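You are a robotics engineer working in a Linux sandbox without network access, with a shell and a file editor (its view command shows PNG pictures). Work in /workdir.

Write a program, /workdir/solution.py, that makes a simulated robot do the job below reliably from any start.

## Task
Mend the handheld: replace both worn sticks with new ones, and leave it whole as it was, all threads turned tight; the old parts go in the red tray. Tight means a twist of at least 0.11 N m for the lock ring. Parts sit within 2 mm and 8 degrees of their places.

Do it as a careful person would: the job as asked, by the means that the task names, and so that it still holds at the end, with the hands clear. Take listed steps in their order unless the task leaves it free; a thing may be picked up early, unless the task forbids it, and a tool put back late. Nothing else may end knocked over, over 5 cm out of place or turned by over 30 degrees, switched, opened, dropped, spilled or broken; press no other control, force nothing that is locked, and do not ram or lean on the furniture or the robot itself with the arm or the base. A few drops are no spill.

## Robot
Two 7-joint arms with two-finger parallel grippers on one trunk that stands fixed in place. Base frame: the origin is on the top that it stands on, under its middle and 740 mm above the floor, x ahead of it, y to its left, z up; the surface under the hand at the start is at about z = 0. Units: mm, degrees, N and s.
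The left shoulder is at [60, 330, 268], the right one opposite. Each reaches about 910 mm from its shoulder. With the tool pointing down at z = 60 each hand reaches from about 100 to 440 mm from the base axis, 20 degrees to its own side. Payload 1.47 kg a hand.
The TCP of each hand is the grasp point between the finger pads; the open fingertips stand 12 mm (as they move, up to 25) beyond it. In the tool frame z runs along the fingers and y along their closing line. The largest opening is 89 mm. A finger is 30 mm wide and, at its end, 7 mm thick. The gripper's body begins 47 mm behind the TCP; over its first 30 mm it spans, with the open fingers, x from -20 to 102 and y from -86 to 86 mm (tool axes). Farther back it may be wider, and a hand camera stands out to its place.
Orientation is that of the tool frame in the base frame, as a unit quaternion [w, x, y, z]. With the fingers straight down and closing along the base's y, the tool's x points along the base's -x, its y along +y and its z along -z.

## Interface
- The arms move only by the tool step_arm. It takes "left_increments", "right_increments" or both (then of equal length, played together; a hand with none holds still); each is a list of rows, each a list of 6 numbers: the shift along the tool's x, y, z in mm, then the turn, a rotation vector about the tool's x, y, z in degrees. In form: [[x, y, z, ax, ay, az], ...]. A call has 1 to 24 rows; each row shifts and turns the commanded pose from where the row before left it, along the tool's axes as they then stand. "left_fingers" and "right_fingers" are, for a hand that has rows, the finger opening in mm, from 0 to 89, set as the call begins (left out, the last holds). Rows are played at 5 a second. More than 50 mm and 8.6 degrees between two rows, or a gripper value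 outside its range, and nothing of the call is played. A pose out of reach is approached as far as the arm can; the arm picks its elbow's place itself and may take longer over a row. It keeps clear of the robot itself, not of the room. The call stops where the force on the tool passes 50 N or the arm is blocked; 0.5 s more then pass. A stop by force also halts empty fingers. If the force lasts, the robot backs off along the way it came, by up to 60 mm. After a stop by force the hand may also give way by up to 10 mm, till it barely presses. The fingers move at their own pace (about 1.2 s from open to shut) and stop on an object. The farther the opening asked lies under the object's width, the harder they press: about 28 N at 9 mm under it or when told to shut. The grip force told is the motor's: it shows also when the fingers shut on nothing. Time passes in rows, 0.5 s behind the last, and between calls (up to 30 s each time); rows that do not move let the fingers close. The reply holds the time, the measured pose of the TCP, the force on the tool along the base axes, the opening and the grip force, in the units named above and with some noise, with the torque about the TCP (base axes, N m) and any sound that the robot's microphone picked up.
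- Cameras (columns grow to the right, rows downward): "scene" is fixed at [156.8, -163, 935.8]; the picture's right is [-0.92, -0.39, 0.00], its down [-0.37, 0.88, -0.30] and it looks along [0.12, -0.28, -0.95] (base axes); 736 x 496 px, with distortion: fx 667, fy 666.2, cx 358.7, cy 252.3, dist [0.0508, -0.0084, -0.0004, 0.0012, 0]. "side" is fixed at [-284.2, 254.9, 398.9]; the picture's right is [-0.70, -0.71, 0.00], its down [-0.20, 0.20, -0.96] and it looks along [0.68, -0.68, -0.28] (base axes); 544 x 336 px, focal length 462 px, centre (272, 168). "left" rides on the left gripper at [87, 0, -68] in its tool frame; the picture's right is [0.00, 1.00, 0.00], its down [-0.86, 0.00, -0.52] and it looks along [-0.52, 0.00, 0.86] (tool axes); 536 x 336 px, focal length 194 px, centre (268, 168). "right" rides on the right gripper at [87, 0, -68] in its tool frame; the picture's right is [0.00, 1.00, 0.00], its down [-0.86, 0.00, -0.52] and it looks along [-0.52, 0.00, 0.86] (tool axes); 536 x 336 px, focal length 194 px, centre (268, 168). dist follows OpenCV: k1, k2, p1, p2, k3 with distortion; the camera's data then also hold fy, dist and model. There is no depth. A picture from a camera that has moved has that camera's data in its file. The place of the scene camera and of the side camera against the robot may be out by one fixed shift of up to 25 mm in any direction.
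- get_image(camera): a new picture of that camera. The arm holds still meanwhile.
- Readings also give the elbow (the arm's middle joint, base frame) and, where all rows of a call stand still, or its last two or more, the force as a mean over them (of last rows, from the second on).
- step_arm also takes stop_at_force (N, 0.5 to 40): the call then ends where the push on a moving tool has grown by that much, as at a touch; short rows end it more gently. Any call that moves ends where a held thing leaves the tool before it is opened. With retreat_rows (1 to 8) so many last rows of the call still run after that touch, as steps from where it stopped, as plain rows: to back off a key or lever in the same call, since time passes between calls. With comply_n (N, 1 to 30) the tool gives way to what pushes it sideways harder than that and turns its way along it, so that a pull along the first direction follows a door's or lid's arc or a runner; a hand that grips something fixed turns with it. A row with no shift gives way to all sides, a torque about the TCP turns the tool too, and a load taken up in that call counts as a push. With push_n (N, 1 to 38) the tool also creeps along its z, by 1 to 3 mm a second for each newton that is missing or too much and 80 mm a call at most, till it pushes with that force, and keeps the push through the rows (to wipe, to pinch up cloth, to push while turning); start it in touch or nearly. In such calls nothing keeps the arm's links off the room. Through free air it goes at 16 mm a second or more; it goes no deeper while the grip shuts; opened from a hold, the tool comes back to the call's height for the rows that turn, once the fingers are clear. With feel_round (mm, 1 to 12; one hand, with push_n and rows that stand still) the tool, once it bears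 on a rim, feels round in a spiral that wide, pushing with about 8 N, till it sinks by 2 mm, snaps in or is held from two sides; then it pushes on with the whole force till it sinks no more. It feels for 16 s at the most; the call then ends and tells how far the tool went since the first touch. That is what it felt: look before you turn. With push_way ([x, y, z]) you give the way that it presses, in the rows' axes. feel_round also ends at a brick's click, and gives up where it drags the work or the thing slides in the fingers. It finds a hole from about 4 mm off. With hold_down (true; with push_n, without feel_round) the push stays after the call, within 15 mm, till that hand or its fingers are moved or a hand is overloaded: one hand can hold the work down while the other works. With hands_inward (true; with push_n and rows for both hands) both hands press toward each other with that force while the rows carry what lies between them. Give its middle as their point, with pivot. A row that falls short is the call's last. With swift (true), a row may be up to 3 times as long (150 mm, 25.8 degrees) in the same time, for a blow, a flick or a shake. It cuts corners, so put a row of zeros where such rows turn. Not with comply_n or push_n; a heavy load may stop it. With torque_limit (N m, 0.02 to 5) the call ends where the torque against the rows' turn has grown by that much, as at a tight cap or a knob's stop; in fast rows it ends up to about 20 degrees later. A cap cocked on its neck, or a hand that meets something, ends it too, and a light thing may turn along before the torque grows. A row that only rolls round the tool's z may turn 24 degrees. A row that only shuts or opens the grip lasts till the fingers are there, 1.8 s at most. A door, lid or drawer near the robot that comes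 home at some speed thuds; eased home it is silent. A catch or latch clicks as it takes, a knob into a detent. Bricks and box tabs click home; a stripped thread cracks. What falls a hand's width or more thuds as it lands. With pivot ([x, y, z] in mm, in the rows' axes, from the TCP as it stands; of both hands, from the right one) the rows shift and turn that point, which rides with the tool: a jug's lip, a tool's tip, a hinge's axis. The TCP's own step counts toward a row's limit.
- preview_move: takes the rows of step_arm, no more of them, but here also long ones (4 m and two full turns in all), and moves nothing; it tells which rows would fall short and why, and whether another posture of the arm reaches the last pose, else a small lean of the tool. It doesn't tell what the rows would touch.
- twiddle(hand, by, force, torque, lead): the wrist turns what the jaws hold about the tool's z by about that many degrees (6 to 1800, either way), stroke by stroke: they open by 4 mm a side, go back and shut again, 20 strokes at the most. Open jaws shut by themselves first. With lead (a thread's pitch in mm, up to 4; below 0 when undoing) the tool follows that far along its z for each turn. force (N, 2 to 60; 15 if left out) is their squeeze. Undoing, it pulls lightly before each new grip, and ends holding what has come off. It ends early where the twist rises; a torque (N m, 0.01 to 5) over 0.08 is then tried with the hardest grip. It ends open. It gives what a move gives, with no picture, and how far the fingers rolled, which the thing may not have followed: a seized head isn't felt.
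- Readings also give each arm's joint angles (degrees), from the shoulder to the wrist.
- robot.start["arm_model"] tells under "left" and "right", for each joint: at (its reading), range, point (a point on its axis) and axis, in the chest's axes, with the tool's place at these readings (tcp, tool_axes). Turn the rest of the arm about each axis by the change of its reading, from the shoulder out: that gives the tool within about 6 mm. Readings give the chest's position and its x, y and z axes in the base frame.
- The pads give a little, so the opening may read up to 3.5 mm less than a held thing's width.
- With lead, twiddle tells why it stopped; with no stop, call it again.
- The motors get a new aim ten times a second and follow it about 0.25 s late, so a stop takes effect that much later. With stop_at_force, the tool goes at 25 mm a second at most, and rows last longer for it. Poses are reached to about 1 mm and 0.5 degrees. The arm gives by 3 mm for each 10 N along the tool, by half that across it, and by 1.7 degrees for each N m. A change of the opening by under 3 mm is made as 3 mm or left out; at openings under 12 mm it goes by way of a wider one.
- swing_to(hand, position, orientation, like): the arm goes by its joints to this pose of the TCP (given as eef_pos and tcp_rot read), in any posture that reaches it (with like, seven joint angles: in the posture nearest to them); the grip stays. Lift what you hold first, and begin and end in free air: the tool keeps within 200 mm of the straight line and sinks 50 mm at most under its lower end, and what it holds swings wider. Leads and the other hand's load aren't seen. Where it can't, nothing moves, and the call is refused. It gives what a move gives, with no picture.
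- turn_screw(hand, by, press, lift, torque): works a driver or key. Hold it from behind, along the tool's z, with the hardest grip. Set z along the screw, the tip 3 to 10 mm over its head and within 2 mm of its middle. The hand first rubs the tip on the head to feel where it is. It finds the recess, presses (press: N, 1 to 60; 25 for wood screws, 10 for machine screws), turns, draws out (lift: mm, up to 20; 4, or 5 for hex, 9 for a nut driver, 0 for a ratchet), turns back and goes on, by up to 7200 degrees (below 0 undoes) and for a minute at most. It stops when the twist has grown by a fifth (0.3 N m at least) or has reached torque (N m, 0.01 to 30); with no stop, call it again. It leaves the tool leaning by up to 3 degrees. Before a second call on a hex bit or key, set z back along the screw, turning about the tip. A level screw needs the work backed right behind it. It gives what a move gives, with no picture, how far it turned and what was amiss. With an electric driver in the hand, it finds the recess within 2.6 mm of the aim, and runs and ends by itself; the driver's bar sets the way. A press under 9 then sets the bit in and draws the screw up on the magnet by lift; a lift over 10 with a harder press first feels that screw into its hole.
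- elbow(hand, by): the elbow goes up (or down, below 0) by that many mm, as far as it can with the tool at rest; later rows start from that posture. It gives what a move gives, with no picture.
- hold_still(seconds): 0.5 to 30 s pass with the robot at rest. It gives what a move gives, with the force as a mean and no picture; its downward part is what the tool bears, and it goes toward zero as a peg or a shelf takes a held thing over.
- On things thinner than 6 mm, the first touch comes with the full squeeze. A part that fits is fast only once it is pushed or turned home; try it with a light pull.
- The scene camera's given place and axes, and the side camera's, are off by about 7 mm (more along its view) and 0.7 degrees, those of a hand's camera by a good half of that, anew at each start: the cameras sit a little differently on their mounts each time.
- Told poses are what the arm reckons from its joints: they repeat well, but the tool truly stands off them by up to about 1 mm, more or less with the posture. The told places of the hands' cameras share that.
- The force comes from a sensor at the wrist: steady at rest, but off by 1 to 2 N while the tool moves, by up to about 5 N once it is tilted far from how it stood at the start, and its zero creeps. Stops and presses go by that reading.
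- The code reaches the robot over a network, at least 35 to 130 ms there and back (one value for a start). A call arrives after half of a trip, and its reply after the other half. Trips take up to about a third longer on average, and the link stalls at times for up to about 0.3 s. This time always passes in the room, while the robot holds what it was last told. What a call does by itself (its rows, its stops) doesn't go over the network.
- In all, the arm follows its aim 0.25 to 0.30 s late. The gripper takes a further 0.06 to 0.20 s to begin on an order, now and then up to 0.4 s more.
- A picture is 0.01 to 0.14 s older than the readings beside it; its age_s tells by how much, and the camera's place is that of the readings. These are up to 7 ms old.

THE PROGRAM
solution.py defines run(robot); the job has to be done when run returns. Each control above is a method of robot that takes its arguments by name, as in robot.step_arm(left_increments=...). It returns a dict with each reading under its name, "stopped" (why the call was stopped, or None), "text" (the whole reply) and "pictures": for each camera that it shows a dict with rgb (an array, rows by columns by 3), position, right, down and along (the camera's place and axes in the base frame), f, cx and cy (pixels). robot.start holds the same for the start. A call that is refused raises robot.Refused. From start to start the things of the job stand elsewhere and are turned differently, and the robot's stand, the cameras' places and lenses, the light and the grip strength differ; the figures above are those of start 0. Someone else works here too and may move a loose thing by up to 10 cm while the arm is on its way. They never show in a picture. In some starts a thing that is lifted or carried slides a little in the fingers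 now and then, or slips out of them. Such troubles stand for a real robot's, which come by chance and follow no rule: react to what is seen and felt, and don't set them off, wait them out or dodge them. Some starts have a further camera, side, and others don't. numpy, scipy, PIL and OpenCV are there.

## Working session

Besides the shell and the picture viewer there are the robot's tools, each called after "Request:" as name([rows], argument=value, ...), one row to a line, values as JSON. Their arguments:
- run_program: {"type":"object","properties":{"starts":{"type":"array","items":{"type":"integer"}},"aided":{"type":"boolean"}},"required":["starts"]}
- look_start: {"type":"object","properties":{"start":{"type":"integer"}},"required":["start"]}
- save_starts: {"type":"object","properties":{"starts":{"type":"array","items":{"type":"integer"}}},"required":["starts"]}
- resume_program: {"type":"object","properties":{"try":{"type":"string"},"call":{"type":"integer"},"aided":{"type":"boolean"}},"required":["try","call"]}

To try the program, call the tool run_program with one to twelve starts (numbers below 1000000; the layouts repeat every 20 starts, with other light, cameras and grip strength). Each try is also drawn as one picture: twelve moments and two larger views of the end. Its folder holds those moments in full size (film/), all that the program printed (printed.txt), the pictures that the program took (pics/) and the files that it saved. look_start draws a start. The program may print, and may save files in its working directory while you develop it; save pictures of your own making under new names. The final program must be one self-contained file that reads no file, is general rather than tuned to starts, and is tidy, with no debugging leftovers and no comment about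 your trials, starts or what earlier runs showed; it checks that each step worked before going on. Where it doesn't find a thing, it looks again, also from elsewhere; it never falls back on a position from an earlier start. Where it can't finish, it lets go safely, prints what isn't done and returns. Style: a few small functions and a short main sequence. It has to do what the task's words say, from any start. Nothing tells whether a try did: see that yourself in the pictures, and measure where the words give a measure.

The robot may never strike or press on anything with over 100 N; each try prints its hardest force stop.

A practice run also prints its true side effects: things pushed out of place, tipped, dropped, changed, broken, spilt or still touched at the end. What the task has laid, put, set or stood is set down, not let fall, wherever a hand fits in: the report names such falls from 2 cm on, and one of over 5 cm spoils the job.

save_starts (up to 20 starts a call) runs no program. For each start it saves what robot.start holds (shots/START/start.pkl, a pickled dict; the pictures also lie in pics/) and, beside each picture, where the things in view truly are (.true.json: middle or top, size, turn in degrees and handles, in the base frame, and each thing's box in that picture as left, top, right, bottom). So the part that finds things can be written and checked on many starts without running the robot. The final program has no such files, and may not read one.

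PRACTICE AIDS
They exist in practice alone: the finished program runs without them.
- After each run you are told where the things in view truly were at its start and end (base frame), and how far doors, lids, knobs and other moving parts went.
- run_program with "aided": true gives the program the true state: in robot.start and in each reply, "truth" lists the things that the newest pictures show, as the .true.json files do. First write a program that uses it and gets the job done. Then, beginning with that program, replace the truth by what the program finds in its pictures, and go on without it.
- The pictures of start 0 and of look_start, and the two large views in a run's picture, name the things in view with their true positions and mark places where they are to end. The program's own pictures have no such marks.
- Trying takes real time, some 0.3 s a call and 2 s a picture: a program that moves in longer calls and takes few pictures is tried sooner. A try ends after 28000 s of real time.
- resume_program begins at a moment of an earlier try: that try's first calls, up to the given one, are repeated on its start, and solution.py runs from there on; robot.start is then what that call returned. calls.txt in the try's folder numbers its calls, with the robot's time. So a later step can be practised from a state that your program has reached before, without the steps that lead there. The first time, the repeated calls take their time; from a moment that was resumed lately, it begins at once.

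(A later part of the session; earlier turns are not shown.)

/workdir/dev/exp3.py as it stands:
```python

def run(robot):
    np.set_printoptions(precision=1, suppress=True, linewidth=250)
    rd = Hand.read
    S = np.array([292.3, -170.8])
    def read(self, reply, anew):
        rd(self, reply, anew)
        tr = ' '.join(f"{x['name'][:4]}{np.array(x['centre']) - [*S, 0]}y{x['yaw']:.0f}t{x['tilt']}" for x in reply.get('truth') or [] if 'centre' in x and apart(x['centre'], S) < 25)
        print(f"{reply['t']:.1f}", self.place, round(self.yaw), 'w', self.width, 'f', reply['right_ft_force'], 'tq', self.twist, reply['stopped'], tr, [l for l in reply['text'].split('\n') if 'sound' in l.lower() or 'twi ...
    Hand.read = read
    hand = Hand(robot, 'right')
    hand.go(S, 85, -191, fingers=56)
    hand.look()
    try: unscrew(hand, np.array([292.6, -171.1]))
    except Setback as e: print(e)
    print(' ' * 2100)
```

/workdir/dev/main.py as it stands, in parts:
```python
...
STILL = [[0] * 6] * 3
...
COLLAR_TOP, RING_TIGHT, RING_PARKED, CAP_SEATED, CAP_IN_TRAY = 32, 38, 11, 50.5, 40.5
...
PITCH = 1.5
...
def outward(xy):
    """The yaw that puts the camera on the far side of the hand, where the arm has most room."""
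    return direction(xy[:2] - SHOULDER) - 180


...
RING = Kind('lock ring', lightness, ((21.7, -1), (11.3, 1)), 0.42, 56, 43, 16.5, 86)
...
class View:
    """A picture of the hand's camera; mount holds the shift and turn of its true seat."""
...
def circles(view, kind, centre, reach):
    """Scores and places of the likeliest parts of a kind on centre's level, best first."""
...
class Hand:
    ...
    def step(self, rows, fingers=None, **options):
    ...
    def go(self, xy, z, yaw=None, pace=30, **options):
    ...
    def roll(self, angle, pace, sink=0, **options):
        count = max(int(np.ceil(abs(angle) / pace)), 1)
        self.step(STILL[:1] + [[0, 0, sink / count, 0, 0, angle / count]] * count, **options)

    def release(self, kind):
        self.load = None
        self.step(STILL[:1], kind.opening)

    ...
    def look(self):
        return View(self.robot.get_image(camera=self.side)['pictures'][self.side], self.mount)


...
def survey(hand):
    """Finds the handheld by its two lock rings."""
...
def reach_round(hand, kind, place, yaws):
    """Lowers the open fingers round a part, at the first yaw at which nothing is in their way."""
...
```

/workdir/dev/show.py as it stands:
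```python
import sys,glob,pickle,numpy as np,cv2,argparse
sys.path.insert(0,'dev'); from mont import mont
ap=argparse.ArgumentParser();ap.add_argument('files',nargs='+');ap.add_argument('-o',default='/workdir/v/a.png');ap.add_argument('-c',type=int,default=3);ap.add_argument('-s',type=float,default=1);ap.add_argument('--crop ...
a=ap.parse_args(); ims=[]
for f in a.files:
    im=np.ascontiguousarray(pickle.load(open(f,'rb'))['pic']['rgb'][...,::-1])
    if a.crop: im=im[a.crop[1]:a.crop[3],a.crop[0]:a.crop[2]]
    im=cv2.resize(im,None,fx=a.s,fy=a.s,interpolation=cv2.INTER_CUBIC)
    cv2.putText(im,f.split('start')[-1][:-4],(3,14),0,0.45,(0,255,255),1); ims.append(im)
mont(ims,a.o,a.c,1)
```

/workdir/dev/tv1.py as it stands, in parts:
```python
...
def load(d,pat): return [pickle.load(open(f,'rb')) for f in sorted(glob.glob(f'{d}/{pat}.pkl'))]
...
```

```bash
cd /workdir && python - <<'E'
s=open('dev/exp2.py').read()
s=s[:s.index("    hand.go(S, 85, -191")]+'''    hand.go(S, 85, -191, fingers=56)
    hand.look()
    reach_round(hand, RING, np.r_[292.6, -171.1, RING_TIGHT], [outward(S) - 45])
    def pull():
        print(' pull'); hand.step([[0, 0, -4, 0, 0, 0]] + STILL); hand.step([[0, 0, 4, 0, 0, 0]] + STILL)
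    print('lock')
    hand.roll(-90, 15, -PITCH / 4, fingers=30)
    pull()
    print('CW 90')
    hand.roll(45, 15, PITCH / 8); hand.roll(45, 15, PITCH / 8)
    print('CCW')
    for _ in range(4): hand.roll(-30, 15, -PITCH / 12)
    pull()
    print('open, back')
    hand.roll(120, 22.5, fingers=52)
    hand.step(STILL)
    print('CCW')
    hand.roll(-90, 15, -PITCH / 4, fingers=30)
    pull()
    print('open, back')
    hand.roll(90, 22.5, fingers=52)
    hand.step(STILL)
    hand.step(STILL[:1], 30)
    print('CCW with pull')
    hand.step([[0, 0, -1.5, 0, 0, 0]])
    hand.roll(-90, 15, 0)
    hand.step([[0, 0, 1.5, 0, 0, 0]])
    pull()
    hand.release(RING)
    print(' ' * 2100)
'''
open('dev/exp3.py','w').write(s)
E
cat dev/main.py dev/exp3.py > solution.py; grep -h "comes_free" runs/02[23]*/printed.txt | awk '{print $5}' | sort | uniq -c; grep -l twiddle dev/* | head
```

```text
     20 False
     36 True
dev/e7.py
dev/exp2.py
dev/exp3.py
```

Request:
resume_program(try="023_start216", call=49, aided=true)

```text
start 216: the program ran to its end; ended at 123 s after 30 calls; force stops 0; side effects: none; picture: runs/027_start216/film.png
truly, at the start (base frame, mm): new stick middle [407.0, -118.0, 22.0], turned -98.0 degrees; new stick middle [399.0, -172.0, 22.0], turned -98.0 degrees; lock ring middle [292.0, -171.0, 33.0], turned -90.0 degrees; lock ring middle [292.0, -339.0, 33.0], turned -90.0 degrees; worn stick middle [290.0, -171.0, 32.0], turned -90.0 degrees; worn stick middle [290.0, -339.0, 32.0], turned -90.0 degrees; red tray top [396.0, -337.0, 4.0], turned -94.0 degrees; drift logger middle [488.0, 102.0, 33.0], turned -90.0 degrees; wiring chart middle [636.0, 185.0, 133.0], turned -90.0 degrees; leaflet middle [571.0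, -261.0, 133.0], turned -87.0 degrees; blue plug middle [370.0, -4.0, 6.0], turned -180.0 degrees; green tray middle [405.0, -145.0, 6.0], turned -98.0 degrees; red plug middle [327.0, -4.0, 6.0], turned -180.0 degrees; yellow plug middle [284.0, -4.0, 6.0], turned -180.0 degrees; red tray middle [396.0, -337.0, 9.0], turned -94.0 degrees; stick jig middle [488.0, 268.0, 45.0], turned -90.0 degrees
truly, at the end (base frame, mm): new stick middle [407.0, -118.0, 22.0], turned -98.0 degrees; new stick middle [399.0, -172.0, 22.0], turned -98.0 degrees; lock ring middle [292.0, -171.0, 36.0], turned 124.0 degrees; lock ring middle [292.0, -339.0, 33.0], turned -90.0 degrees; worn stick middle [291.0, -172.0, 32.0], turned -90.0 degrees; worn stick middle [290.0, -340.0, 32.0], turned -90.0 degrees; red tray top [396.0, -337.0, 4.0], turned -94.0 degrees; handheld middle [280.0, -255.0, 20.0], turned -90.0 degrees; green tray middle [405.0, -145.0, 6.0], turned -98.0 degrees; yellow plug middle [284.0, -4.0, 6.0], turned -180.0 degrees; red plug middle [327.0, -4.0, 6.0], turned -180.0 degrees; green plug middle [241.0, -4.0, 6.0], turned -180.0 degrees; blue plug middle [370.0, -4.0, 6.0], turned -180.0 degrees; red tray middle [396.0, -337.0, 9.0], turned -94.0 degrees; leaflet middle [571.0, -261.0, 133.0], turned -87.0 degrees; drift logger middle [488.0, 102.0, 33.0], turned -90.0 degrees
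90t0 []
 pull
119.9 [ 292.2 -171.1   60.4] -101 w 42.4 f [-0.2, 0.0, 0.2] tq 0.0 None lock[-0.3 -0.2 40. ]y124t0 worn[-1.3 -1.2 32. ]y-90t0 []
121.3 [ 292.4 -171.2   56.3] -101 w 42.4 f [0.2, 0.1, 0.2] tq 0.0 None lock[-0.3 -0.2 36. ]y124t1 worn[-1.3 -1.2 32. ]y-90t0 []
122.6 [ 292.4 -171.2   56.3] -101 w 56.0 f [0.1, 0.2, 0.4] tq 0.0 None lock[-0.3 -0.2 36. ]y124t0 worn[-1.3 -1.2 32. ]y-90t0 []
```

```bash
cd /workdir && cut -c1-125 runs/027_start216/printed.txt
```

```text
78.3 [ 296.6 -166.2   87.2] -100 w 29.6 f [0.1, 0.0, 0.3] tq 0.0 None lock[ 0.7 -0.2 36. ]y-82t0 worn[-1.3 -1.2 32. ]y-90t0 [
81.3 [ 292.4 -170.7   85.2] -191 w 55.6 f [0.4, 0.0, 0.2] tq 0.01 None lock[ 0.7 -0.2 36. ]y-82t0 worn[-1.3 -1.2 32. ]y-90t0 
82.4 [ 292.3 -170.6   85.2] -191 w 55.6 f [0.2, 0.0, 0.2] tq 0.01 None lock[ 0.7 -0.2 36. ]y-82t0 worn[-1.3 -1.2 32. ]y-90t0 
83.2 [ 292.6 -171.2   72.3] -191 w 55.6 f [0.2, 0.0, 0.3] tq 0.01 None lock[ 0.7 -0.2 36. ]y-82t0 worn[-1.3 -1.2 32. ]y-90t0 
85.5 [ 292.5 -171.    54.5] -191 w 55.6 f [0.1, -0.4, 0.3] tq 0.01 None lock[ 0.7 -0.2 36. ]y-82t0 worn[-1.3 -1.2 32. ]y-90t0
lock
87.9 [ 292.3 -171.6   54.7] -101 w 43.6 f [-0.5, -0.7, 0.5] tq -0.08 None lock[-0.3 -0.2 36. ]y-79t0 worn[-1.3 -0.2 32. ]y-90
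 pull
89.3 [ 292.5 -171.5   58.7] -101 w 43.2 f [-0.2, -0.4, -2.3] tq 0.02 None lock[-0.3 -0.2 40. ]y-80t1 worn[-1.3 -0.2 36. ]y-90
90.7 [ 292.4 -171.2   54.9] -101 w 43.2 f [0.2, 0.3, -1.5] tq 0.02 None lock[-0.3 -0.2 36. ]y-80t0 worn[-1.3 -0.2 32. ]y-90t0
CW 90
92.1 [ 292.3 -170.8   54.5] -146 w 43.2 f [-0.1, 0.0, 0.7] tq 0.02 None lock[ 0.7 -0.2 36. ]y-125t0 worn[-1.3 -0.2 32. ]y-90t
93.5 [ 292.3 -171.    54.4] -191 w 43.2 f [-0.1, 0.1, -0.1] tq -0.02 None lock[ 0.7 -0.2 35. ]y-170t0 worn[-1.3 -0.2 32. ]y-9
CCW
94.8 [ 292.3 -171.1   54.5] -161 w 43.2 f [0.5, -1.0, 0.6] tq 0.02 None lock[ 0.7 -0.2 35. ]y-140t0 worn[-1.3 -0.2 32. ]y-90t
96.0 [ 292.1 -171.4   54.6] -131 w 42.4 f [0.1, -0.1, 0.5] tq 0.01 None lock[-0.3 -0.2 36. ]y-115t0 worn[-1.3 -0.2 32. ]y-90t
97.3 [ 292.6 -170.9   54.7] -101 w 42.4 f [-0.5, 0.4, 0.2] tq -0.02 None lock[ 0.7 -0.2 36. ]y-85t0 worn[-1.3 -0.2 32. ]y-90t
98.5 [ 292.5 -171.    55.1] -71 w 42.4 f [0.1, -0.3, 0.0] tq 0.0 None lock[-0.3 -0.2 36. ]y-55t0 worn[-1.3 -0.2 32. ]y-90t0 [
 pull
99.9 [ 292.6 -171.1   59.8] -71 w 42.4 f [0.1, -0.2, 0.3] tq 0.0 None lock[-0.3 -0.2 40. ]y-55t0 worn[-1.3 -0.2 32. ]y-90t0 [
101.3 [ 292.2 -170.9   56.1] -71 w 42.4 f [0.0, 0.0, 0.3] tq 0.01 None lock[-0.3 -0.2 37. ]y-55t0 worn[-1.3 -0.2 32. ]y-90t0 
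open, back
103.7 [ 292.7 -171.2   56. ] -191 w 52.0 f [0.1, 0.2, 0.5] tq 0.0 None lock[-0.3 -0.2 36. ]y-55t0 worn[-1.3 -0.2 32. ]y-90t0 
105.0 [ 292.6 -171.3   55.8] -191 w 52.0 f [-0.1, -0.2, 0.5] tq 0.0 None lock[-0.3 -0.2 36. ]y-55t0 worn[-1.3 -0.2 32. ]y-90t
CCW
107.4 [ 292.4 -171.    55.9] -101 w 42.4 f [0.2, 0.1, 0.8] tq 0.0 None lock[-0.3 -1.2 36. ]y35t0 worn[-1.3 -1.2 32. ]y-90t0 [
 pull
108.8 [ 292.3 -171.2   60.1] -101 w 42.4 f [0.0, -0.1, 0.2] tq 0.0 None lock[-0.3 -1.2 40. ]y34t0 worn[-1.3 -1.2 32. ]y-90t0 
110.2 [ 292.7 -171.1   56.4] -101 w 42.4 f [0.1, 0.7, 0.4] tq 0.0 None lock[-0.3 -1.2 36. ]y34t0 worn[-1.3 -1.2 32. ]y-90t0 [
open, back
112.2 [ 292.1 -171.6   56.2] -191 w 52.0 f [-0.2, -0.4, 0.1] tq 0.0 None lock[-0.3 -1.2 36. ]y34t0 worn[-1.3 -1.2 32. ]y-90t0
113.4 [ 292.3 -171.3   56.3] -191 w 52.0 f [0.2, 0.0, 0.2] tq 0.0 None lock[-0.3 -1.2 36. ]y34t0 worn[-1.3 -1.2 32. ]y-90t0 [
114.8 [ 292.3 -171.3   56.3] -191 w 42.4 f [0.2, 0.1, 0.3] tq 0.0 None lock[ 0.7 -0.2 36. ]y34t0 worn[-1.3 -1.2 32. ]y-90t0 [
CCW with pull
115.7 [ 292.3 -171.1   57.2] -191 w 42.4 f [0.1, -0.1, 0.0] tq 0.01 None lock[-0.3 -0.2 37. ]y34t0 worn[-1.3 -1.2 32. ]y-90t0
117.7 [ 292.3 -171.    57.7] -101 w 42.4 f [0.2, -0.1, 0.1] tq 0.0 None lock[-0.3 -0.2 37. ]y125t1 worn[-1.3 -1.2 32. ]y-90t0
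118.5 [ 292.7 -170.9   56.3] -101 w 42.4 f [0.3, -0.2, 0.6] tq 0.01 None lock[ 0.7 -0.2 36. ]y124t0 worn[-1.3 -1.2 32. ]y-90t
 pull
119.9 [ 292.2 -171.1   60.4] -101 w 42.4 f [-0.2, 0.0, 0.2] tq 0.0 None lock[-0.3 -0.2 40. ]y124t0 worn[-1.3 -1.2 32. ]y-90t0
121.3 [ 292.4 -171.2   56.3] -101 w 42.4 f [0.2, 0.1, 0.2] tq 0.0 None lock[-0.3 -0.2 36. ]y124t1 worn[-1.3 -1.2 32. ]y-90t0 
122.6 [ 292.4 -171.2   56.3] -101 w 56.0 f [0.1, 0.2, 0.4] tq 0.0 None lock[-0.3 -0.2 36. ]y124t0 worn[-1.3 -1.2 32. ]y-90t0 
                                                                                                                             
```

```bash
cd /workdir && grep "comes_free" runs/02[23]*/printed.txt | grep -v start216 | cut -c6-200 | sed 's/printed.txt//' | awk '{$1=$1};1' | cut -c1-170
```

```text
022_start100/: 70.7 #008 ..comes_free -> True | p=[ 242.4 -221.3 60.9] yaw=-104 w=42.3 fz=0.1 tq=-0.01 | lock[-0.4 0.3 38. ]y-89t0 worn[-2.4 0.3 32. ]y-90t0
022_start100/: 132.3 #013 ..comes_free -> True | p=[ 242.1 -389.7 61.7] yaw=-153 w=43.7 fz=-0.5 tq=-0.01 | lock[-1.1 -0.3 39. ]y-85t0 worn[-2.1 0.7 32. ]y-90t0
022_start101/: 73.6 #008 ..comes_free -> False | p=[ 242.8 -120.2 58.7] yaw=-86 w=43.5 fz=-1.4 tq=0.02 | lock[ 0.2 -0.8 36. ]y-91t0 worn[-1.8 -0.8 32. ]y-90t0
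022_start101/: 81.5 #008 ..comes_free -> True | p=[ 242.6 -120.7 62.2] yaw=-86 w=43.5 fz=-0.3 tq=-0.01 | lock[ 0.4 -1.3 39. ]y-1t0 worn[-1.6 -0.3 32. ]y-90t0
022_start101/: 143.6 #013 ..comes_free -> True | p=[ 243.9 -288. 61. ] yaw=-122 w=43.5 fz=0.0 tq=-0.01 | lock[-0.9 -2. 39. ]y-84t0 worn[-2.9 -1. 32. ]y-90t0
022_start102/: 74.5 #008 ..comes_free -> False | p=[ 241.1 -121.3 57.9] yaw=-86 w=43.5 fz=-2.0 tq=0.01 | lock[-0.1 0.3 36. ]y-90t0 worn[-2.1 0.3 32. ]y-90t0
022_start102/: 82.3 #008 ..comes_free -> True | p=[ 241.3 -122. 61.7] yaw=-86 w=43.5 fz=-0.4 tq=-0.01 | lock[ 0.7 1. 39. ]y0t0 worn[-2.3 1. 32. ]y-90t0
022_start102/: 142.9 #013 ..comes_free -> True | p=[ 242.1 -288.7 62.1] yaw=-122 w=43.5 fz=-0.3 tq=0.0 | lock[-0.1 -0.3 39. ]y-87t1 worn[-2.1 -0.3 32. ]y-90t0
022_start103/: 78.0 #008 ..comes_free -> False | p=[ 290.6 -220.9 58.9] yaw=-110 w=42.3 fz=-1.0 tq=0.0 | lock[ 0.4 -0.1 36. ]y-94t0 worn[-0.6 -0.1 32. ]y-90t0
022_start103/: 86.7 #008 ..comes_free -> True | p=[ 290.4 -221.7 62.6] yaw=-110 w=42.3 fz=-0.2 tq=0.0 | lock[ 0.6 -0.3 39. ]y-4t1 worn[-1.4 0.7 32. ]y-90t0
022_start103/: 150.6 #013 ..comes_free -> True | p=[ 291.1 -388.1 62. ] yaw=-149 w=44.1 fz=-0.5 tq=-0.01 | lock[ 0.9 -0.9 39. ]y-89t0 worn[-1.1 -0.9 32. ]y-90t0
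022_start104/: 72.0 #008 ..comes_free -> True | p=[ 242.1 -121.5 61.3] yaw=-86 w=43.9 fz=-0.4 tq=0.0 | lock[-0.1 -0.5 39. ]y-90t0 worn[-2.1 0.5 32. ]y-90t0
022_start104/: 136.3 #013 ..comes_free -> True | p=[ 242.1 -289.6 61.7] yaw=-123 w=43.6 fz=-0.3 tq=0.0 | lock[-0.1 0.6 39. ]y-87t0 worn[-2.1 0.6 32. ]y-90t0
022_start105/: 74.3 #008 ..comes_free -> True | p=[ 292.5 -171. 62.4] yaw=-101 w=42.5 fz=0.0 tq=0.0 | lock[ 0.5 1. 40. ]y-87t0 worn[-1.5 1. 32. ]y-90t0
022_start105/: 138.7 #013 ..comes_free -> False | p=[ 292.1 -338.5 58.8] yaw=-137 w=42.5 fz=-1.5 tq=0.02 | lock[ 0.9 0.5 36. ]y-92t0 worn[-1.1 0.5 32. ]y-90t0
022_start105/: 146.9 #013 ..comes_free -> True | p=[ 292.3 -338.3 62.9] yaw=-137 w=42.5 fz=-0.5 tq=0.0 | lock[ 0.7 0.3 39. ]y-2t0 worn[-1.3 0.3 32. ]y-90t0
023_start206/: 74.0 #008 ..comes_free -> True | p=[ 291.8 -121.6 62.5] yaw=-93 w=43.6 fz=-0.2 tq=-0.01 | lock[-0.8 0.6 39. ]y-88t0 worn[-2.8 -0.4 32. ]y-90t0
023_start206/: 140.1 #013 ..comes_free -> True | p=[ 292.3 -290.3 61.1] yaw=-125 w=43.2 fz=-0.6 tq=0.0 | lock[-0.3 0.3 39. ]y-86t0 worn[-2.3 0.3 32. ]y-90t0
023_start207/: 73.8 #008 ..comes_free -> False | p=[ 291.5 -221.4 58.8] yaw=-110 w=42.4 fz=-0.6 tq=-0.01 | lock[ 0.5 0.4 36. ]y-94t0 worn[-1.5 0.4 32. ]y-90t0
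023_start207/: 82.0 #008 ..comes_free -> True | p=[ 291.8 -221.6 62.4] yaw=-110 w=42.4 fz=-0.7 tq=-0.01 | lock[ 0.2 -0.4 39. ]y-4t1 worn[-1.8 0.6 32. ]y-90t0
023_start207/: 145.6 #013 ..comes_free -> True | p=[ 292.7 -389.5 60.8] yaw=-149 w=44.0 fz=-0.4 tq=0.0 | lock[-0.7 -0.5 39. ]y-87t0 worn[-2.7 0.5 32. ]y-90t0
023_start208/: 71.8 #008 ..comes_free -> True | p=[ 291.5 -121.7 61.5] yaw=-93 w=44.0 fz=0.0 tq=0.0 | lock[ 0.5 -0.3 39. ]y-89t0 worn[-1.5 -0.3 32. ]y-90t0
023_start208/: 134.2 #013 ..comes_free -> True | p=[ 291.3 -288.7 62.3] yaw=-125 w=43.7 fz=-0.2 tq=0.0 | lock[-0.3 0.7 38. ]y-88t0 worn[-1.3 -0.3 32. ]y-90t0
023_start209/: 77.8 #008 ..comes_free -> True | p=[ 291.5 -173.3 61.1] yaw=-101 w=42.3 fz=-0.1 tq=0.0 | lock[-0.5 0.3 39. ]y-86t1 worn[-1.5 2.3 32. ]y-89t0
023_start209/: 141.7 #013 ..comes_free -> False | p=[ 293.4 -339.7 59.1] yaw=-138 w=42.8 fz=0.0 tq=0.02 | lock[-1.4 0.7 36. ]y-91t0 worn[-2.4 0.7 32. ]y-90t0
023_start209/: 149.7 #013 ..comes_free -> True | p=[ 293.4 -340.2 62.5] yaw=-138 w=42.8 fz=0.1 tq=-0.01 | lock[-1.4 0.2 39. ]y-1t0 worn[-2.4 1.2 32. ]y-90t0
023_start210/: 88.1 #015 ..comes_free -> True | p=[ 241.1 -221.9 61. ] yaw=-104 w=42.5 fz=-0.5 tq=-0.01 | lock[-0.1 -0.1 38. ]y-89t0 worn[-1.1 -0.1 32. ]y-90t0
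023_start210/: 153.5 #020 ..comes_free -> True | p=[ 241.2 -389.5 62.9] yaw=-153 w=43.7 fz=-0.5 tq=0.01 | lock[-0.2 -0.5 39. ]y-86t0 worn[-2.2 -0.5 32. ]y-90t0
023_start211/: 74.5 #008 ..comes_free -> True | p=[ 191.5 -221.3 61.9] yaw=-95 w=43.6 fz=-0.3 tq=0.0 | lock[ 0.5 0.3 39. ]y-88t0 worn[-1.5 -0.7 32. ]y-90t0
023_start212/: 71.2 #008 ..comes_free -> True | p=[ 242. -121.2 61. ] yaw=-86 w=43.9 fz=0.0 tq=0.0 | lock[ 0. 0.2 39. ]y-90t0 worn[-2. 0.2 32. ]y-90t0
023_start212/: 133.6 #013 ..comes_free -> False | p=[ 242.4 -288.7 59.8] yaw=-122 w=43.9 fz=0.5 tq=-0.01 | lock[-0.4 -0.3 36. ]y-90t0 worn[-2.4 -0.3 32. ]y-90t0
023_start212/: 141.3 #013 ..comes_free -> True | p=[ 242.1 -288.2 63.3] yaw=-122 w=43.9 fz=-0.2 tq=0.01 | lock[-0.1 0.2 39. ]y0t0 worn[-2.1 -0.8 32. ]y-90t0
023_start213/: 72.1 #008 ..comes_free -> False | p=[ 191.7 -120.9 59. ] yaw=-77 w=42.3 fz=-0.2 tq=0.0 | lock[ 0.3 -0.1 36. ]y-91t0 worn[-1.7 -0.1 32. ]y-90t0
023_start213/: 80.1 #008 ..comes_free -> True | p=[ 191.4 -121.7 62.9] yaw=-77 w=42.3 fz=-0.3 tq=0.0 | lock[-0.4 0.7 39. ]y-1t0 worn[-2.4 0.7 32. ]y-90t0
023_start213/: 141.3 #013 ..comes_free -> True | p=[ 191. -289.1 61.2] yaw=-118 w=44.1 fz=0.0 tq=0.0 | lock[ 0. 1.1 39. ]y-87t0 worn[-2. 0.1 32. ]y-90t0
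023_start214/: 70.9 #008 ..comes_free -> True | p=[ 242.2 -120.5 61.3] yaw=-86 w=44.1 fz=-0.2 tq=0.01 | lock[ 0.8 -0.5 39. ]y-90t0 worn[-2.2 -0.5 32. ]y-90t0
023_start214/: 131.4 #013 ..comes_free -> True | p=[ 242.6 -289. 61.6] yaw=-122 w=43.5 fz=-0.4 tq=0.0 | lock[ 0.4 0. 39. ]y-88t0 worn[-1.6 0. 32. ]y-90t0
023_start215/: 75.6 #008 ..comes_free -> True | p=[ 242.2 -122. 60.9] yaw=-86 w=43.5 fz=-0.4 tq=0.0 | lock[-0.2 1. 39. ]y-90t0 worn[-1.2 1. 32. ]y-90t0
023_start215/: 138.6 #013 ..comes_free -> True | p=[ 240.9 -289.6 62.2] yaw=-122 w=44.1 fz=-0.6 tq=0.0 | lock[ 0.1 0.6 39. ]y-90t0 worn[-0.9 0.6 32. ]y-90t0
023_start217/: 75.3 #008 ..comes_free -> True | p=[ 240.4 -120.9 62.6] yaw=-86 w=44.0 fz=-0.4 tq=0.0 | lock[-0.4 0.9 39. ]y-88t0 worn[-1.4 -0.1 32. ]y-89t0
023_start217/: 139.3 #013 ..comes_free -> True | p=[ 241.9 -289.5 60.4] yaw=-122 w=44.0 fz=-0.4 tq=0.0 | lock[ 0.1 0.5 39. ]y-89t0 worn[-1.9 -0.5 32. ]y-90t0
```

```bash
cd /workdir && python - <<'E'
import glob,re,numpy as np
for f in sorted(glob.glob('runs/02[23]*/printed.txt')):
    out=[]
    for l in open(f):
        m=re.search(r'\.(unscrew|parking_spot|pick \w+|place_in_tray) +-> .*p=\[([^\]]*)\].*\| (.*)',l)
        if m:
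            z=float(m[2].split()[2]); ob=[(n,[float(v) for v in p.split()],t) for n,p,t in re.findall(r'(\w+) ?\[([^\]]*)\]y-?\d+t(\d+)',m[3])]
            if ob:
                o=max(ob,key=lambda o:o[1][2]); out.append(f"{m[1][:3]}.{o[0][0]}{z-o[1][2]:.0f}{'t'+o[2] if int(o[2])>1 else ''}")
    print(f[5:17],' '.join(out))
E
grep -l "left the tool\|slipped\|lost" runs/0*/printed.txt | head -20
```

```text
022_start100 uns.l23 par.l23 uns.l22 par.l22 pic.w32 pla.w33 pic.w33 pla.w32 pic.n31 pic.n31 pic.l22 pic.l21
022_start101 uns.l23 par.l23 uns.l22 par.l22 pic.w33 pla.w34 pic.w32 pla.w33 pic.n33 pic.n31 pic.l22 pic.l22
022_start102 uns.l23 par.l23 uns.l24 par.l23 pic.w33 pla.w33 pic.w32 pla.w32 pic.n32 pic.n33 pic.l21 pic.l21
022_start103 uns.l24 par.l23 uns.l24 par.l24 pic.w33 pla.w33 pic.w33 pla.w33 pic.n31t2 pic.n32 pic.l22 pic.l21
022_start104 uns.l22 par.l23 uns.l23 par.l23 pic.w33 pla.w33 pic.w33 pla.w34 pic.n32 pic.n31 pic.l21 pic.l21
022_start105 uns.l23 par.l22 uns.l24 par.l23 pic.w34 pla.w34 pic.w32 pla.w32 pic.n31t3 pic.n31 pic.l21 pic.l22
023_start206 uns.l24 par.l23 uns.l22 par.l24 pic.w34 pla.w34 pic.w32 pla.w32 pic.n33 pic.n32 pic.l21 pic.l21
023_start207 uns.l24 par.l24 uns.l22 par.l22 pic.w34 pla.w33 pic.w33 pla.w33 pic.n31 pic.n32 pic.l22 pic.l22
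023_start208 uns.l22 par.l23 uns.l24 par.l25 pic.w33 pla.w33 pic.w32 pla.w33 pic.n32 pic.n31t2 pic.l21 pic.l21
023_start209 uns.l22 par.l22 uns.l23 par.l22 pic.w32 pla.w33 pic.w33 pla.w33 pic.n30 pic.n32 pic.l22 pic.l21
023_start210 uns.l23 par.l23 uns.l24 par.l24 pic.w33t2 pla.w32t2 pic.w31 pla.w31 pic.n33 pic.n30 pic.l21 pic.l21
023_start211 uns.l23 par.l23
023_start212 uns.l23 par.l22 uns.l24 par.l24 pic.w34 pla.w33 pic.w33 pla.w33 pic.n32t2 pic.n32 pic.l21 pic.l21
023_start213 uns.l24 par.l24 uns.l23 par.l23 pic.w34 pla.w34 pic.w32 pla.w33 pic.n31 pic.n31 pic.l20 pic.l22
023_start214 uns.l22 par.l22 uns.l23 par.l23 pic.w34 pla.w33 pic.w32 pla.w33 pic.n32 pic.n31 pic.l19 pic.l21
023_start215 uns.l22 par.l22 uns.l23 par.l23 pic.w34 pla.w34 pic.w34 pla.w33 pic.n32 pic.n32 pic.l22 pic.l20
023_start216 uns.l26 uns.l24 par.l23 uns.l23 par.l24 pic.w33 pla.w33 pic.w32 pla.w31 pic.n31 pic.n31 pic.l21 pic.l21
023_start217 uns.l24 par.l24 uns.l21 par.l22 pic.w33 pla.w32 pic.w32 pla.w32 pic.n32t3 pic.n31 pic.l22 pic.l21
runs/020_start10/printed.txt
runs/023_start216/printed.txt
```

```bash
cd /workdir && head -4 runs/023_start210/printed.txt | cut -c1-200; ls runs/023_start210 | head -14 | tr '\n' ' '; echo; grep -n "None |" runs/023_start{209,217,210}/printed.txt | grep locate | cut -c1-200; sed -n '/find_new_stick/,/fit_new_stick  ->/p' runs/023_start214/printed.txt | cut -c1-180 | tail -16; grep -B4 -A3 "left the tool" runs/020_start10/printed.txt | cut -c1-250
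```

```text
  15.0 #000 unfold  -> None | p=[ 290.7 -277.5  201.1] yaw=-2 w=55.9 fz=-0.1 tq=0.0 | 
  42.0 #013 survey  -> ([array([ 242.1, -221.2]), array([ 242.4, -389.4])], np.float64(0.12624730683825192), array([ 1. , -1.7,  8.3, -0.1, -0.1, -0. ])) | p=[ 240.8 -221.7   84.3] yaw=-104 w=55.9 fz=
  46.1 #015 .locate lock -> [ 241.9 -221.2   37.5] | p=[ 241.2 -221.8   84.6] yaw=-194 w=55.9 fz=-0.1 tq=0.0 | lock[ 0.1  0.2 33. ]y-90t0 worn[-1.9  0.2 32. ]y-90t0
  50.1 #015 ..touch  -> 53.6 | p=[ 241.2 -222.3   53.6] yaw=-194 w=55.9 fz=0.0 tq=0.01 | lock[ 0.8  1.3 33. ]y-90t0 worn[-1.2  1.3 32. ]y-90t0
001_survey.pkl 002_survey.pkl 003_survey.pkl 004_survey.pkl 005_survey.pkl 006_survey.pkl 007_survey.pkl 008_survey.pkl 009_survey.pkl 010_survey.pkl 011_survey.pkl 012_survey.pkl 013_survey.pkl 014_locate.pkl 
runs/023_start209/printed.txt:47: 257.3 #039 ..locate stic -> None | p=[ 395.8 -196.4   84.9] yaw=-203 w=36.3 fz=0.5 tq=-0.01 | 
runs/023_start209/printed.txt:48: 259.1 #040 ..locate stic -> None | p=[ 413.7 -323.1   85.1] yaw=-224 w=36.3 fz=0.0 tq=-0.01 | worn[ -9.7 -14.9  22. ]y-126t0
runs/023_start217/printed.txt:46: 249.2 #039 ..locate stic -> None | p=[ 354.5 -131.6   84.5] yaw=-191 w=36.5 fz=-0.4 tq=0.01 | 
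runs/023_start217/printed.txt:47: 251.2 #040 ..locate stic -> None | p=[ 368.5 -292.1   84.7] yaw=-218 w=36.5 fz=-0.1 tq=0.0 | worn[ -6.5 -13.9  22. ]y-132t0
runs/023_start210/printed.txt:76: 432.6 #062 ..locate lock -> None | p=[ 281.2 -116.7   84.9] yaw=-181 w=55.7 fz=-0.4 tq=0.0 | 
 215.3 #032 .pick stic -> None | p=[383.4 -70.8 100.3] yaw=-77 w=17.7 fz=-0.5 tq=0.0 | new [-0.4 -1.2 68. ]y-71t0
 220.4 #032 .touch  -> 69.9 | p=[ 240.1 -119.8   69.9] yaw=-96 w=17.7 fz=-0.3 tq=0.0 | new [-1.1 -1.2 37. ]y-90t0
 226.4 #034 .locate stic -> [ 240.4 -120.2   49.5] | p=[ 241.4 -119.3   84.6] yaw=-176 w=35.5 fz=-0.2 tq=0.0 | new [-1.4 -0.8 32. ]y-89t0
 226.4 #034 fit_new_stick  -> None | p=[ 241.4 -119.3   84.6] yaw=-176 w=35.5 fz=-0.2 tq=0.0 | new [-2.4 -1.7 32. ]y-89t0
 239.7 #040 .find_new_stick  -> (array([ 401.1, -121.7,   40.2]), np.float64(19.358993530273438)) | p=[ 401.1 -121.2   83.6] yaw=-104 w=35.5 fz=-0.1 tq=0.0 | new [-1.1 -2.8 22. ]y-
 243.7 #040 ..touch  -> 52.9 | p=[ 401.  -122.    52.9] yaw=-113 w=35.5 fz=-0.1 tq=0.0 | new [-1. -2. 22.]y-71t0
 246.7 #040 .pick stic -> None | p=[ 401.1 -121.4   98.6] yaw=-113 w=17.7 fz=-0.3 tq=0.0 | new [-1.1 -2.6 68. ]y-71t0
 252.2 #040 .touch  -> 68.4 | p=[ 242.6 -287.6   68.4] yaw=-132 w=17.7 fz=0.2 tq=0.0 | new [-1.6 -1.4 38. ]y-100t0
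 258.2 #042 .locate stic -> [ 241.5 -287.7   55.2] | p=[ 240.  -291.1   85.9] yaw=-212 w=35.5 fz=0.0 tq=-0.01 | new [-1.5 -1.3 37. ]y-99t1
 263.9 #042 .touch  -> 70.4 | p=[ 241.5 -287.8   70.4] yaw=-132 w=35.1 fz=0.0 tq=-0.01 | new [-1.5 -1.2 37. ]y-99t1
 270.6 #042 .wiggle  -> None | p=[ 241.3 -287.5   70.3] yaw=-132 w=17.7 fz=3.8 tq=0.01 | new [-1.3 -1.5 37. ]y-99t1
 277.1 #044 .locate stic -> [ 241.6 -287.8   55. ] | p=[ 240.2 -291.    85.2] yaw=-212 w=35.5 fz=-0.2 tq=-0.01 | new [-1.6 -1.2 37. ]y-99t1
 282.7 #044 .touch  -> 68.8 | p=[ 241.9 -287.9   68.8] yaw=-132 w=35.5 fz=-0.4 tq=-0.01 | new [-1.9 -1.1 37. ]y-99t1
 289.5 #044 .wiggle  -> None | p=[ 242.2 -288.1   63.9] yaw=-132 w=17.7 fz=4.0 tq=0.16 | new [-1.2 -0.9 32. ]y-96t0
 295.9 #046 .locate stic -> [ 242.  -288.1   50.6] | p=[ 242.1 -288.    84.4] yaw=-212 w=35.5 fz=-0.4 tq=-0.01 | new [-1.  -0.9 32. ]y-94t0
 295.9 #046 fit_new_stick  -> None | p=[ 242.1 -288.    84.4] yaw=-212 w=35.5 fz=-0.4 tq=-0.01 | new [-1.1 -1.  32. ]y-94t0
work     t=14.7 p=[ 290.6 -277.6  201. ] yaw=-1 fz=0.1 tq=0.01 w=58.1 [] []
down     t=40.5 p=[ 242.7 -221.6   54.5] yaw=-194 fz=0.2 tq=0.0 w=54.7 [('lock', [-0.7, 0.6, -21.5], -90.0, 0), ('worn', [-2.7, 0.6, -22.5], -90.0, 0)] []
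pull7 -0.4 t=76.8 p=[ 242.3 -221.3   61.9] yaw=-104 fz=-0.2 tq=0.0 w=42.5 [('lock', [-0.3, 0.3, -22.9], -89.0, 0), ('worn', [-1.3, 0.3, -29.9], -90.0, 0)] []
STOP stopped in row 4 (right hand): the held thing left the tool; the commanded pose is now the measured one t=78.2 p=[ 242.6 -221.3   88.2] yaw=-104 fz=-0.2 tq=0.0 w=29.9 [('lock', [-0.6, 0.3, -52.2], -90.0, 0), ('worn', [-2.6, 0.3, -56.2], -90.0, 0
off      t=78.2 p=[ 242.6 -221.3   88.2] yaw=-104 fz=-0.2 tq=0.0 w=29.9 [('lock', [-0.6, 0.3, -52.2], -90.0, 0), ('worn', [-2.6, 0.3, -56.2], -90.0, 0)] []
carried  t=79.7 p=[ 221.3 -132.2   85.8] yaw=-129 fz=-0.2 tq=0.01 w=29.9 [] []
parked   t=83.3 p=[ 221.7 -133.    25.3] yaw=-129 fz=0.5 tq=0.01 w=29.9 [] []
--
carried  t=132.0 p=[ 284.2 -132.5   87.6] yaw=-139 fz=-0.2 tq=0.01 w=43.5 [('lock', [-0.2, 0.5, -22.6], -73.0, 0)] []
parked   t=135.6 p=[ 284.4 -132.7   28.2] yaw=-139 fz=-0.2 tq=0.0 w=43.5 [('lock', [-0.4, -0.3, -22.2], -73.0, 0)] []
worn     t=141.7 p=[ 241.4 -220.6   66.7] yaw=-114 fz=5.6 tq=-0.01 w=18.0 [('lock', [0.6, -0.4, -30.7], -89.0, 0), ('worn', [-1.4, -0.4, -34.7], -90.0, 0)] []
out      t=143.3 p=[ 241.5 -220.1   98.4] yaw=-114 fz=-2.2 tq=-0.02 w=18.0 [('lock', [0.5, 0.1, -44.4], -89.0, 5), ('worn', [-1.5, -0.9, -34.4], -90.0, 0)] []
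STOP stopped in row 4 (right hand): the held thing left the tool; the commanded pose is now the measured one t=144.7 p=[ 297.7 -314.    98.4] yaw=-140 fz=0.0 tq=0.0 w=5.4 [] []
carried  t=144.7 p=[ 297.7 -314.    98.4] yaw=-140 fz=0.0 tq=0.0 w=5.4 [] []
in tray  t=149.2 p=[ 362.8 -403.7   48.4] yaw=-140 fz=0.0 tq=0.0 w=5.4 [] []
worn     t=155.9 p=[ 238.7 -390.4   65.4] yaw=-163 fz=0.5 tq=0.01 w=17.7 [('worn', [-0.7, -0.6, -26.4], -111.0, 6)] []
```

```bash
cd /workdir && python dev/show.py runs/023_start210/00[1-8]*.pkl runs/023_start209/038*.pkl runs/023_start209/039*.pkl runs/023_start217/038*.pkl runs/023_start217/039*.pkl -c 3 -s 1; ls runs/023_start209 | sed -n 36,44p
```

```text
036_locate.pkl
037_fit_new_stick.pkl
038_find_new_stick.pkl
039_locate.pkl
040_locate.pkl
041_find_new_stick.pkl
042_locate.pkl
043_locate.pkl
044_locate.pkl
```

View /workdir/v/a.png

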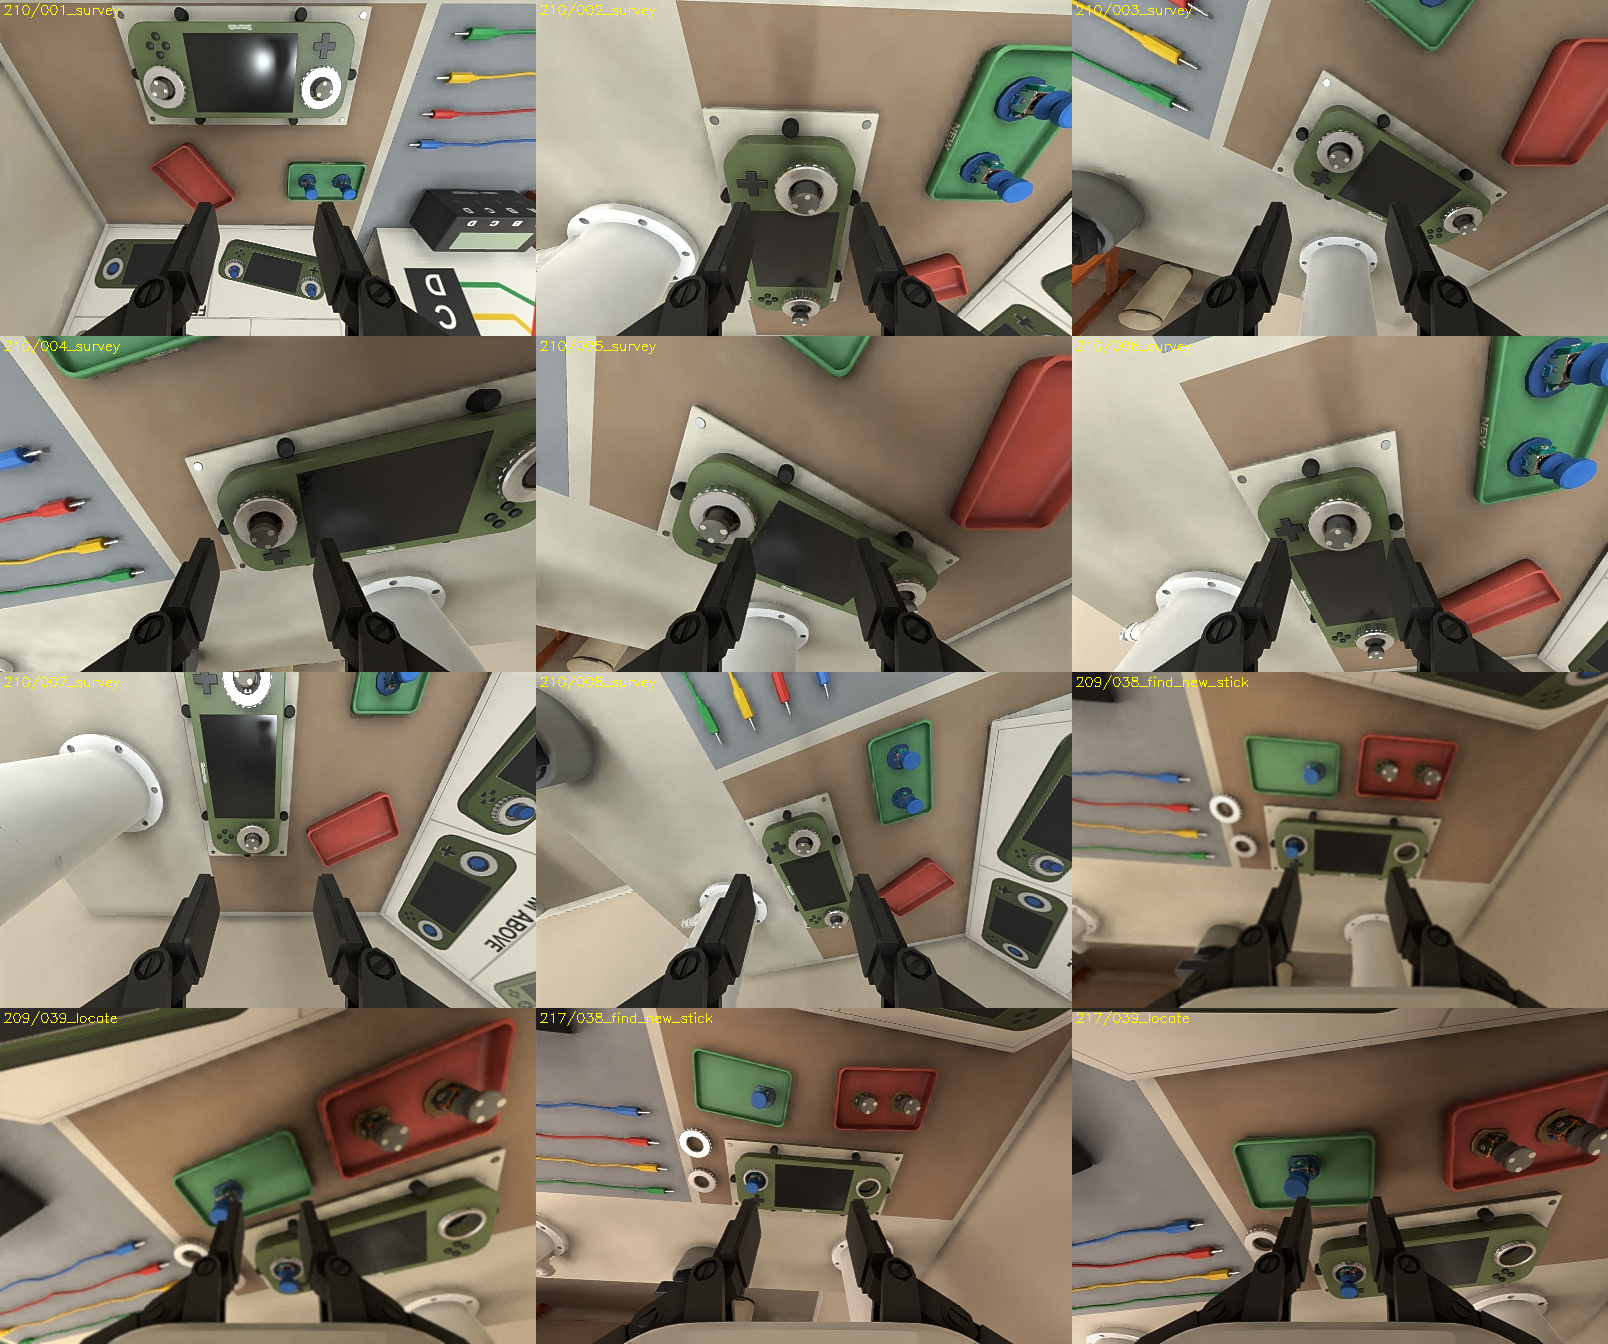

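```bash
cd /workdir && cat > dev/tv3.py <<'E'
import sys,glob,pickle,numpy as np
sys.path.insert(0,'dev'); import main as M
np.set_printoptions(precision=2,suppress=True,linewidth=200)
lo=M.RING._replace(least=0.1)
for f in sorted(glob.glob('runs/023_start210/0*survey.pkl')):
    d=pickle.load(open(f,'rb')); v=M.View(d['pic'],d['mount'])
    print(f[-14:],round(d['pic']['f']),d['mount'],[(round(float(s),2),p[:2]) for s,p in M.circles(v,lo,np.array([242,-221,38.]),25)[:2]])
for r in sorted(glob.glob('runs/02[23]*')):
    sc=[]
    for f in sorted(glob.glob(r+'/00[2-6]*survey.pkl')):
        d=pickle.load(open(f,'rb')); v=M.View(d['pic'],d['mount'])
        t=max([x for x in d['truth'] if x['name']=='lock ring'],key=lambda x:x['centre'][1])
        c=M.circles(v,lo,np.r_[t['centre'][:2],38.],25); sc.append(c[0][0] if c else 0)
    print(r[5:],round(d['pic']['f']),np.array(sc),pickle.load(open(glob.glob(r+'/015*pkl')[0],'rb'))['mount'])
E
python dev/tv3.py
```

```text
001_survey.pkl 194 [0. 0. 0. 0. 0. 0.] [(0.65, array([ 241., -219.])), (0.2, array([ 217., -239.]))]
002_survey.pkl 194 [0. 0. 0. 0. 0. 0.] [(0.38, array([ 241., -223.])), (0.19, array([ 261., -197.]))]
003_survey.pkl 194 [0. 0. 0. 0. 0. 0.] [(0.56, array([ 241., -220.])), (0.19, array([ 258., -225.]))]
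004_survey.pkl 194 [-0.35 -0.14  0.03 -0.01  0.02  0.01] [(0.38, array([ 241., -219.])), (0.2, array([ 263., -244.]))]
005_survey.pkl 194 [-0.35 -0.14  0.03 -0.01  0.02  0.01] [(0.48, array([ 238., -218.])), (0.19, array([ 220., -243.]))]
006_survey.pkl 194 [ 0.62 -1.98  7.14  0.07 -0.02 -0.17] [(0.66, array([ 241., -221.])), (0.17, array([ 265., -198.]))]
007_survey.pkl 194 [ 0.86 -2.46  7.54  0.2  -0.   -0.01] [(0.35, array([ 241., -222.])), (0.19, array([ 267., -238.]))]
008_survey.pkl 194 [ 0.86 -2.46  7.54  0.2  -0.   -0.01] [(0.73, array([ 241., -221.])), (0.15, array([ 258., -222.]))]
009_survey.pkl 194 [ 0.86 -2.46  7.54  0.2  -0.   -0.01] [(0.72, array([ 242., -221.])), (0.18, array([ 263., -246.]))]
010_survey.pkl 194 [ 1.49 -2.08  0.58  0.06 -0.22 -0.01] [(0.58, array([ 243., -221.])), (0.17, array([ 261., -225.]))]
011_survey.pkl 194 [ 2.21 -2.33  0.58  0.   -0.16 -0.01] [(0.43, array([ 242., -223.])), (0.18, array([ 265., -246.]))]
012_survey.pkl 194 [ 0.87 -2.24  6.17  0.03 -0.12 -0.04] [(0.62, array([ 242., -220.])), (0.18, array([ 262., -245.]))]
013_survey.pkl 194 [ 0.87 -1.74  8.37 -0.08 -0.12 -0.03] [(0.67, array([ 242., -221.])), (0.18, array([ 265., -198.]))]
022_start100 194 [0.7  0.65 0.67 0.65 0.71] [-1.02  3.01  3.77 -0.    0.03  0.38]
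022_start101 194 [0.71 0.68 0.65 0.67 0.74] [-3.64  0.4   1.34 -0.08 -0.09 -0.02]
022_start102 194 [0.52 0.64 0.64 0.67 0.7 ] [ 1.6   2.15  8.25  0.1  -0.23  0.23]
022_start103 194 [0.72 0.63 0.67 0.6  0.73] [4.18 1.32 3.86 0.04 0.08 0.37]
022_start104 194 [0.68 0.71 0.66 0.68 0.73] [-2.77 -3.54  0.72  0.03  0.07  0.25]
022_start105 194 [0.7  0.62 0.67 0.62 0.67] [-0.86  1.92 -1.28  0.01  0.23 -0.04]
023_start206 194 [0.7  0.69 0.67 0.69 0.76] [-0.71 -1.75 -6.47 -0.04  0.01  0.  ]
023_start207 194 [0.74 0.65 0.69 0.59 0.71] [-1.67  1.39  1.18 -0.05  0.29  0.03]
023_start208 194 [0.71 0.67 0.63 0.69 0.74] [ 0.37 -1.31  2.14  0.16  0.09 -0.22]
023_start209 194 [0.74 0.66 0.65 0.68 0.74] [-2.24 -0.18 -6.27 -0.2  -0.03  0.03]
023_start210 194 [0.38 0.56 0.38 0.48 0.66] [ 0.97 -1.67  8.28 -0.09 -0.08 -0.03]
023_start211 194 [0.71 0.67 0.67 0.66 0.73] [-1.12  1.78 -1.5  -0.25 -0.15 -0.18]
023_start212 194 [0.66 0.69 0.67 0.67 0.73] [ 0.61  2.61 -3.81  0.23  0.23  0.51]
023_start213 194 [0.45 0.65 0.66 0.61 0.71] [ -1.21   2.96 -11.5    0.05  -0.27  -0.04]
023_start214 194 [0.7  0.67 0.69 0.69 0.71] [ 0.65 -0.37 -1.61 -0.11 -0.15 -0.12]
023_start215 194 [0.44 0.69 0.67 0.69 0.73] [ 0.82 -2.96  8.54  0.05  0.24  0.12]
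023_start216 194 [0.67 0.68 0.64 0.65 0.68] [-0.78 -0.79  2.51 -0.11  0.22  0.1 ]
023_start217 194 [0.64 0.66 0.67 0.65 0.71] [ 0.27  2.51 -4.05 -0.07  0.03 -0.02]
```

```bash
cd /workdir && grep -E "^(off|carried) " runs/019*/printed.txt runs/020*/printed.txt runs/018*/printed.txt 2>/dev/null | grep -E "w=(29|30|5\.|4\.[0-9] )" | cut -c1-260; ls runs | tr '\n' ' '; grep -c . runs/021*/printed.txt | head -3
```

```text
runs/020_start10/printed.txt:off      t=78.2 p=[ 242.6 -221.3   88.2] yaw=-104 fz=-0.2 tq=0.0 w=29.9 [('lock', [-0.6, 0.3, -52.2], -90.0, 0), ('worn', [-2.6, 0.3, -56.2], -90.0, 0)] []
runs/020_start10/printed.txt:carried  t=79.7 p=[ 221.3 -132.2   85.8] yaw=-129 fz=-0.2 tq=0.01 w=29.9 [] []
runs/020_start10/printed.txt:carried  t=144.7 p=[ 297.7 -314.    98.4] yaw=-140 fz=0.0 tq=0.0 w=5.4 [] []
runs/020_start10/printed.txt:carried  t=422.7 p=[ 243.9 -456.    86.2] yaw=-153 fz=0.1 tq=0.0 w=29.9 [('new ', [-0.9, -1.0, -74.2], -18.0, 94)] []
runs/020_start5/printed.txt:carried  t=315.3 p=[ 291.3 -339.7   84.8] yaw=-137 fz=-0.7 tq=0.0 w=29.6 [('new ', [-1.3, 0.7, -52.8], -90.0, 0)] []
002_start1 003_start11 003_start13 004_start0 004_start11 004_start13 007_start11 007_start33 008_start11 009_start11 009_start13 010_start11 011_start11 012_start11 013_start11 014_start11 015_start11 016_start11 017_start11 018_start11 019_start13 019_start2 020_start10 020_start3 020_start4 020_start5 020_start6 020_start7 020_start8 020_start9 021_start100 021_start101 021_start102 021_start103 021_start104 021_start105 021_start106 021_start107 021_start108 021_start109 021_start110 021_start112 022_start100 022_start101 022_start102 022_start103 022_start104 022_start105 023_start206 023_start207 023_start208 023_start209 023_start210 023_start211 023_start212 023_start213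 023_start214 023_start215 023_start216 023_start217 024_start211 025_start216 026_start216 027_start216 runs/021_start100/printed.txt:18
runs/021_start101/printed.txt:18
runs/021_start102/printed.txt:18
```

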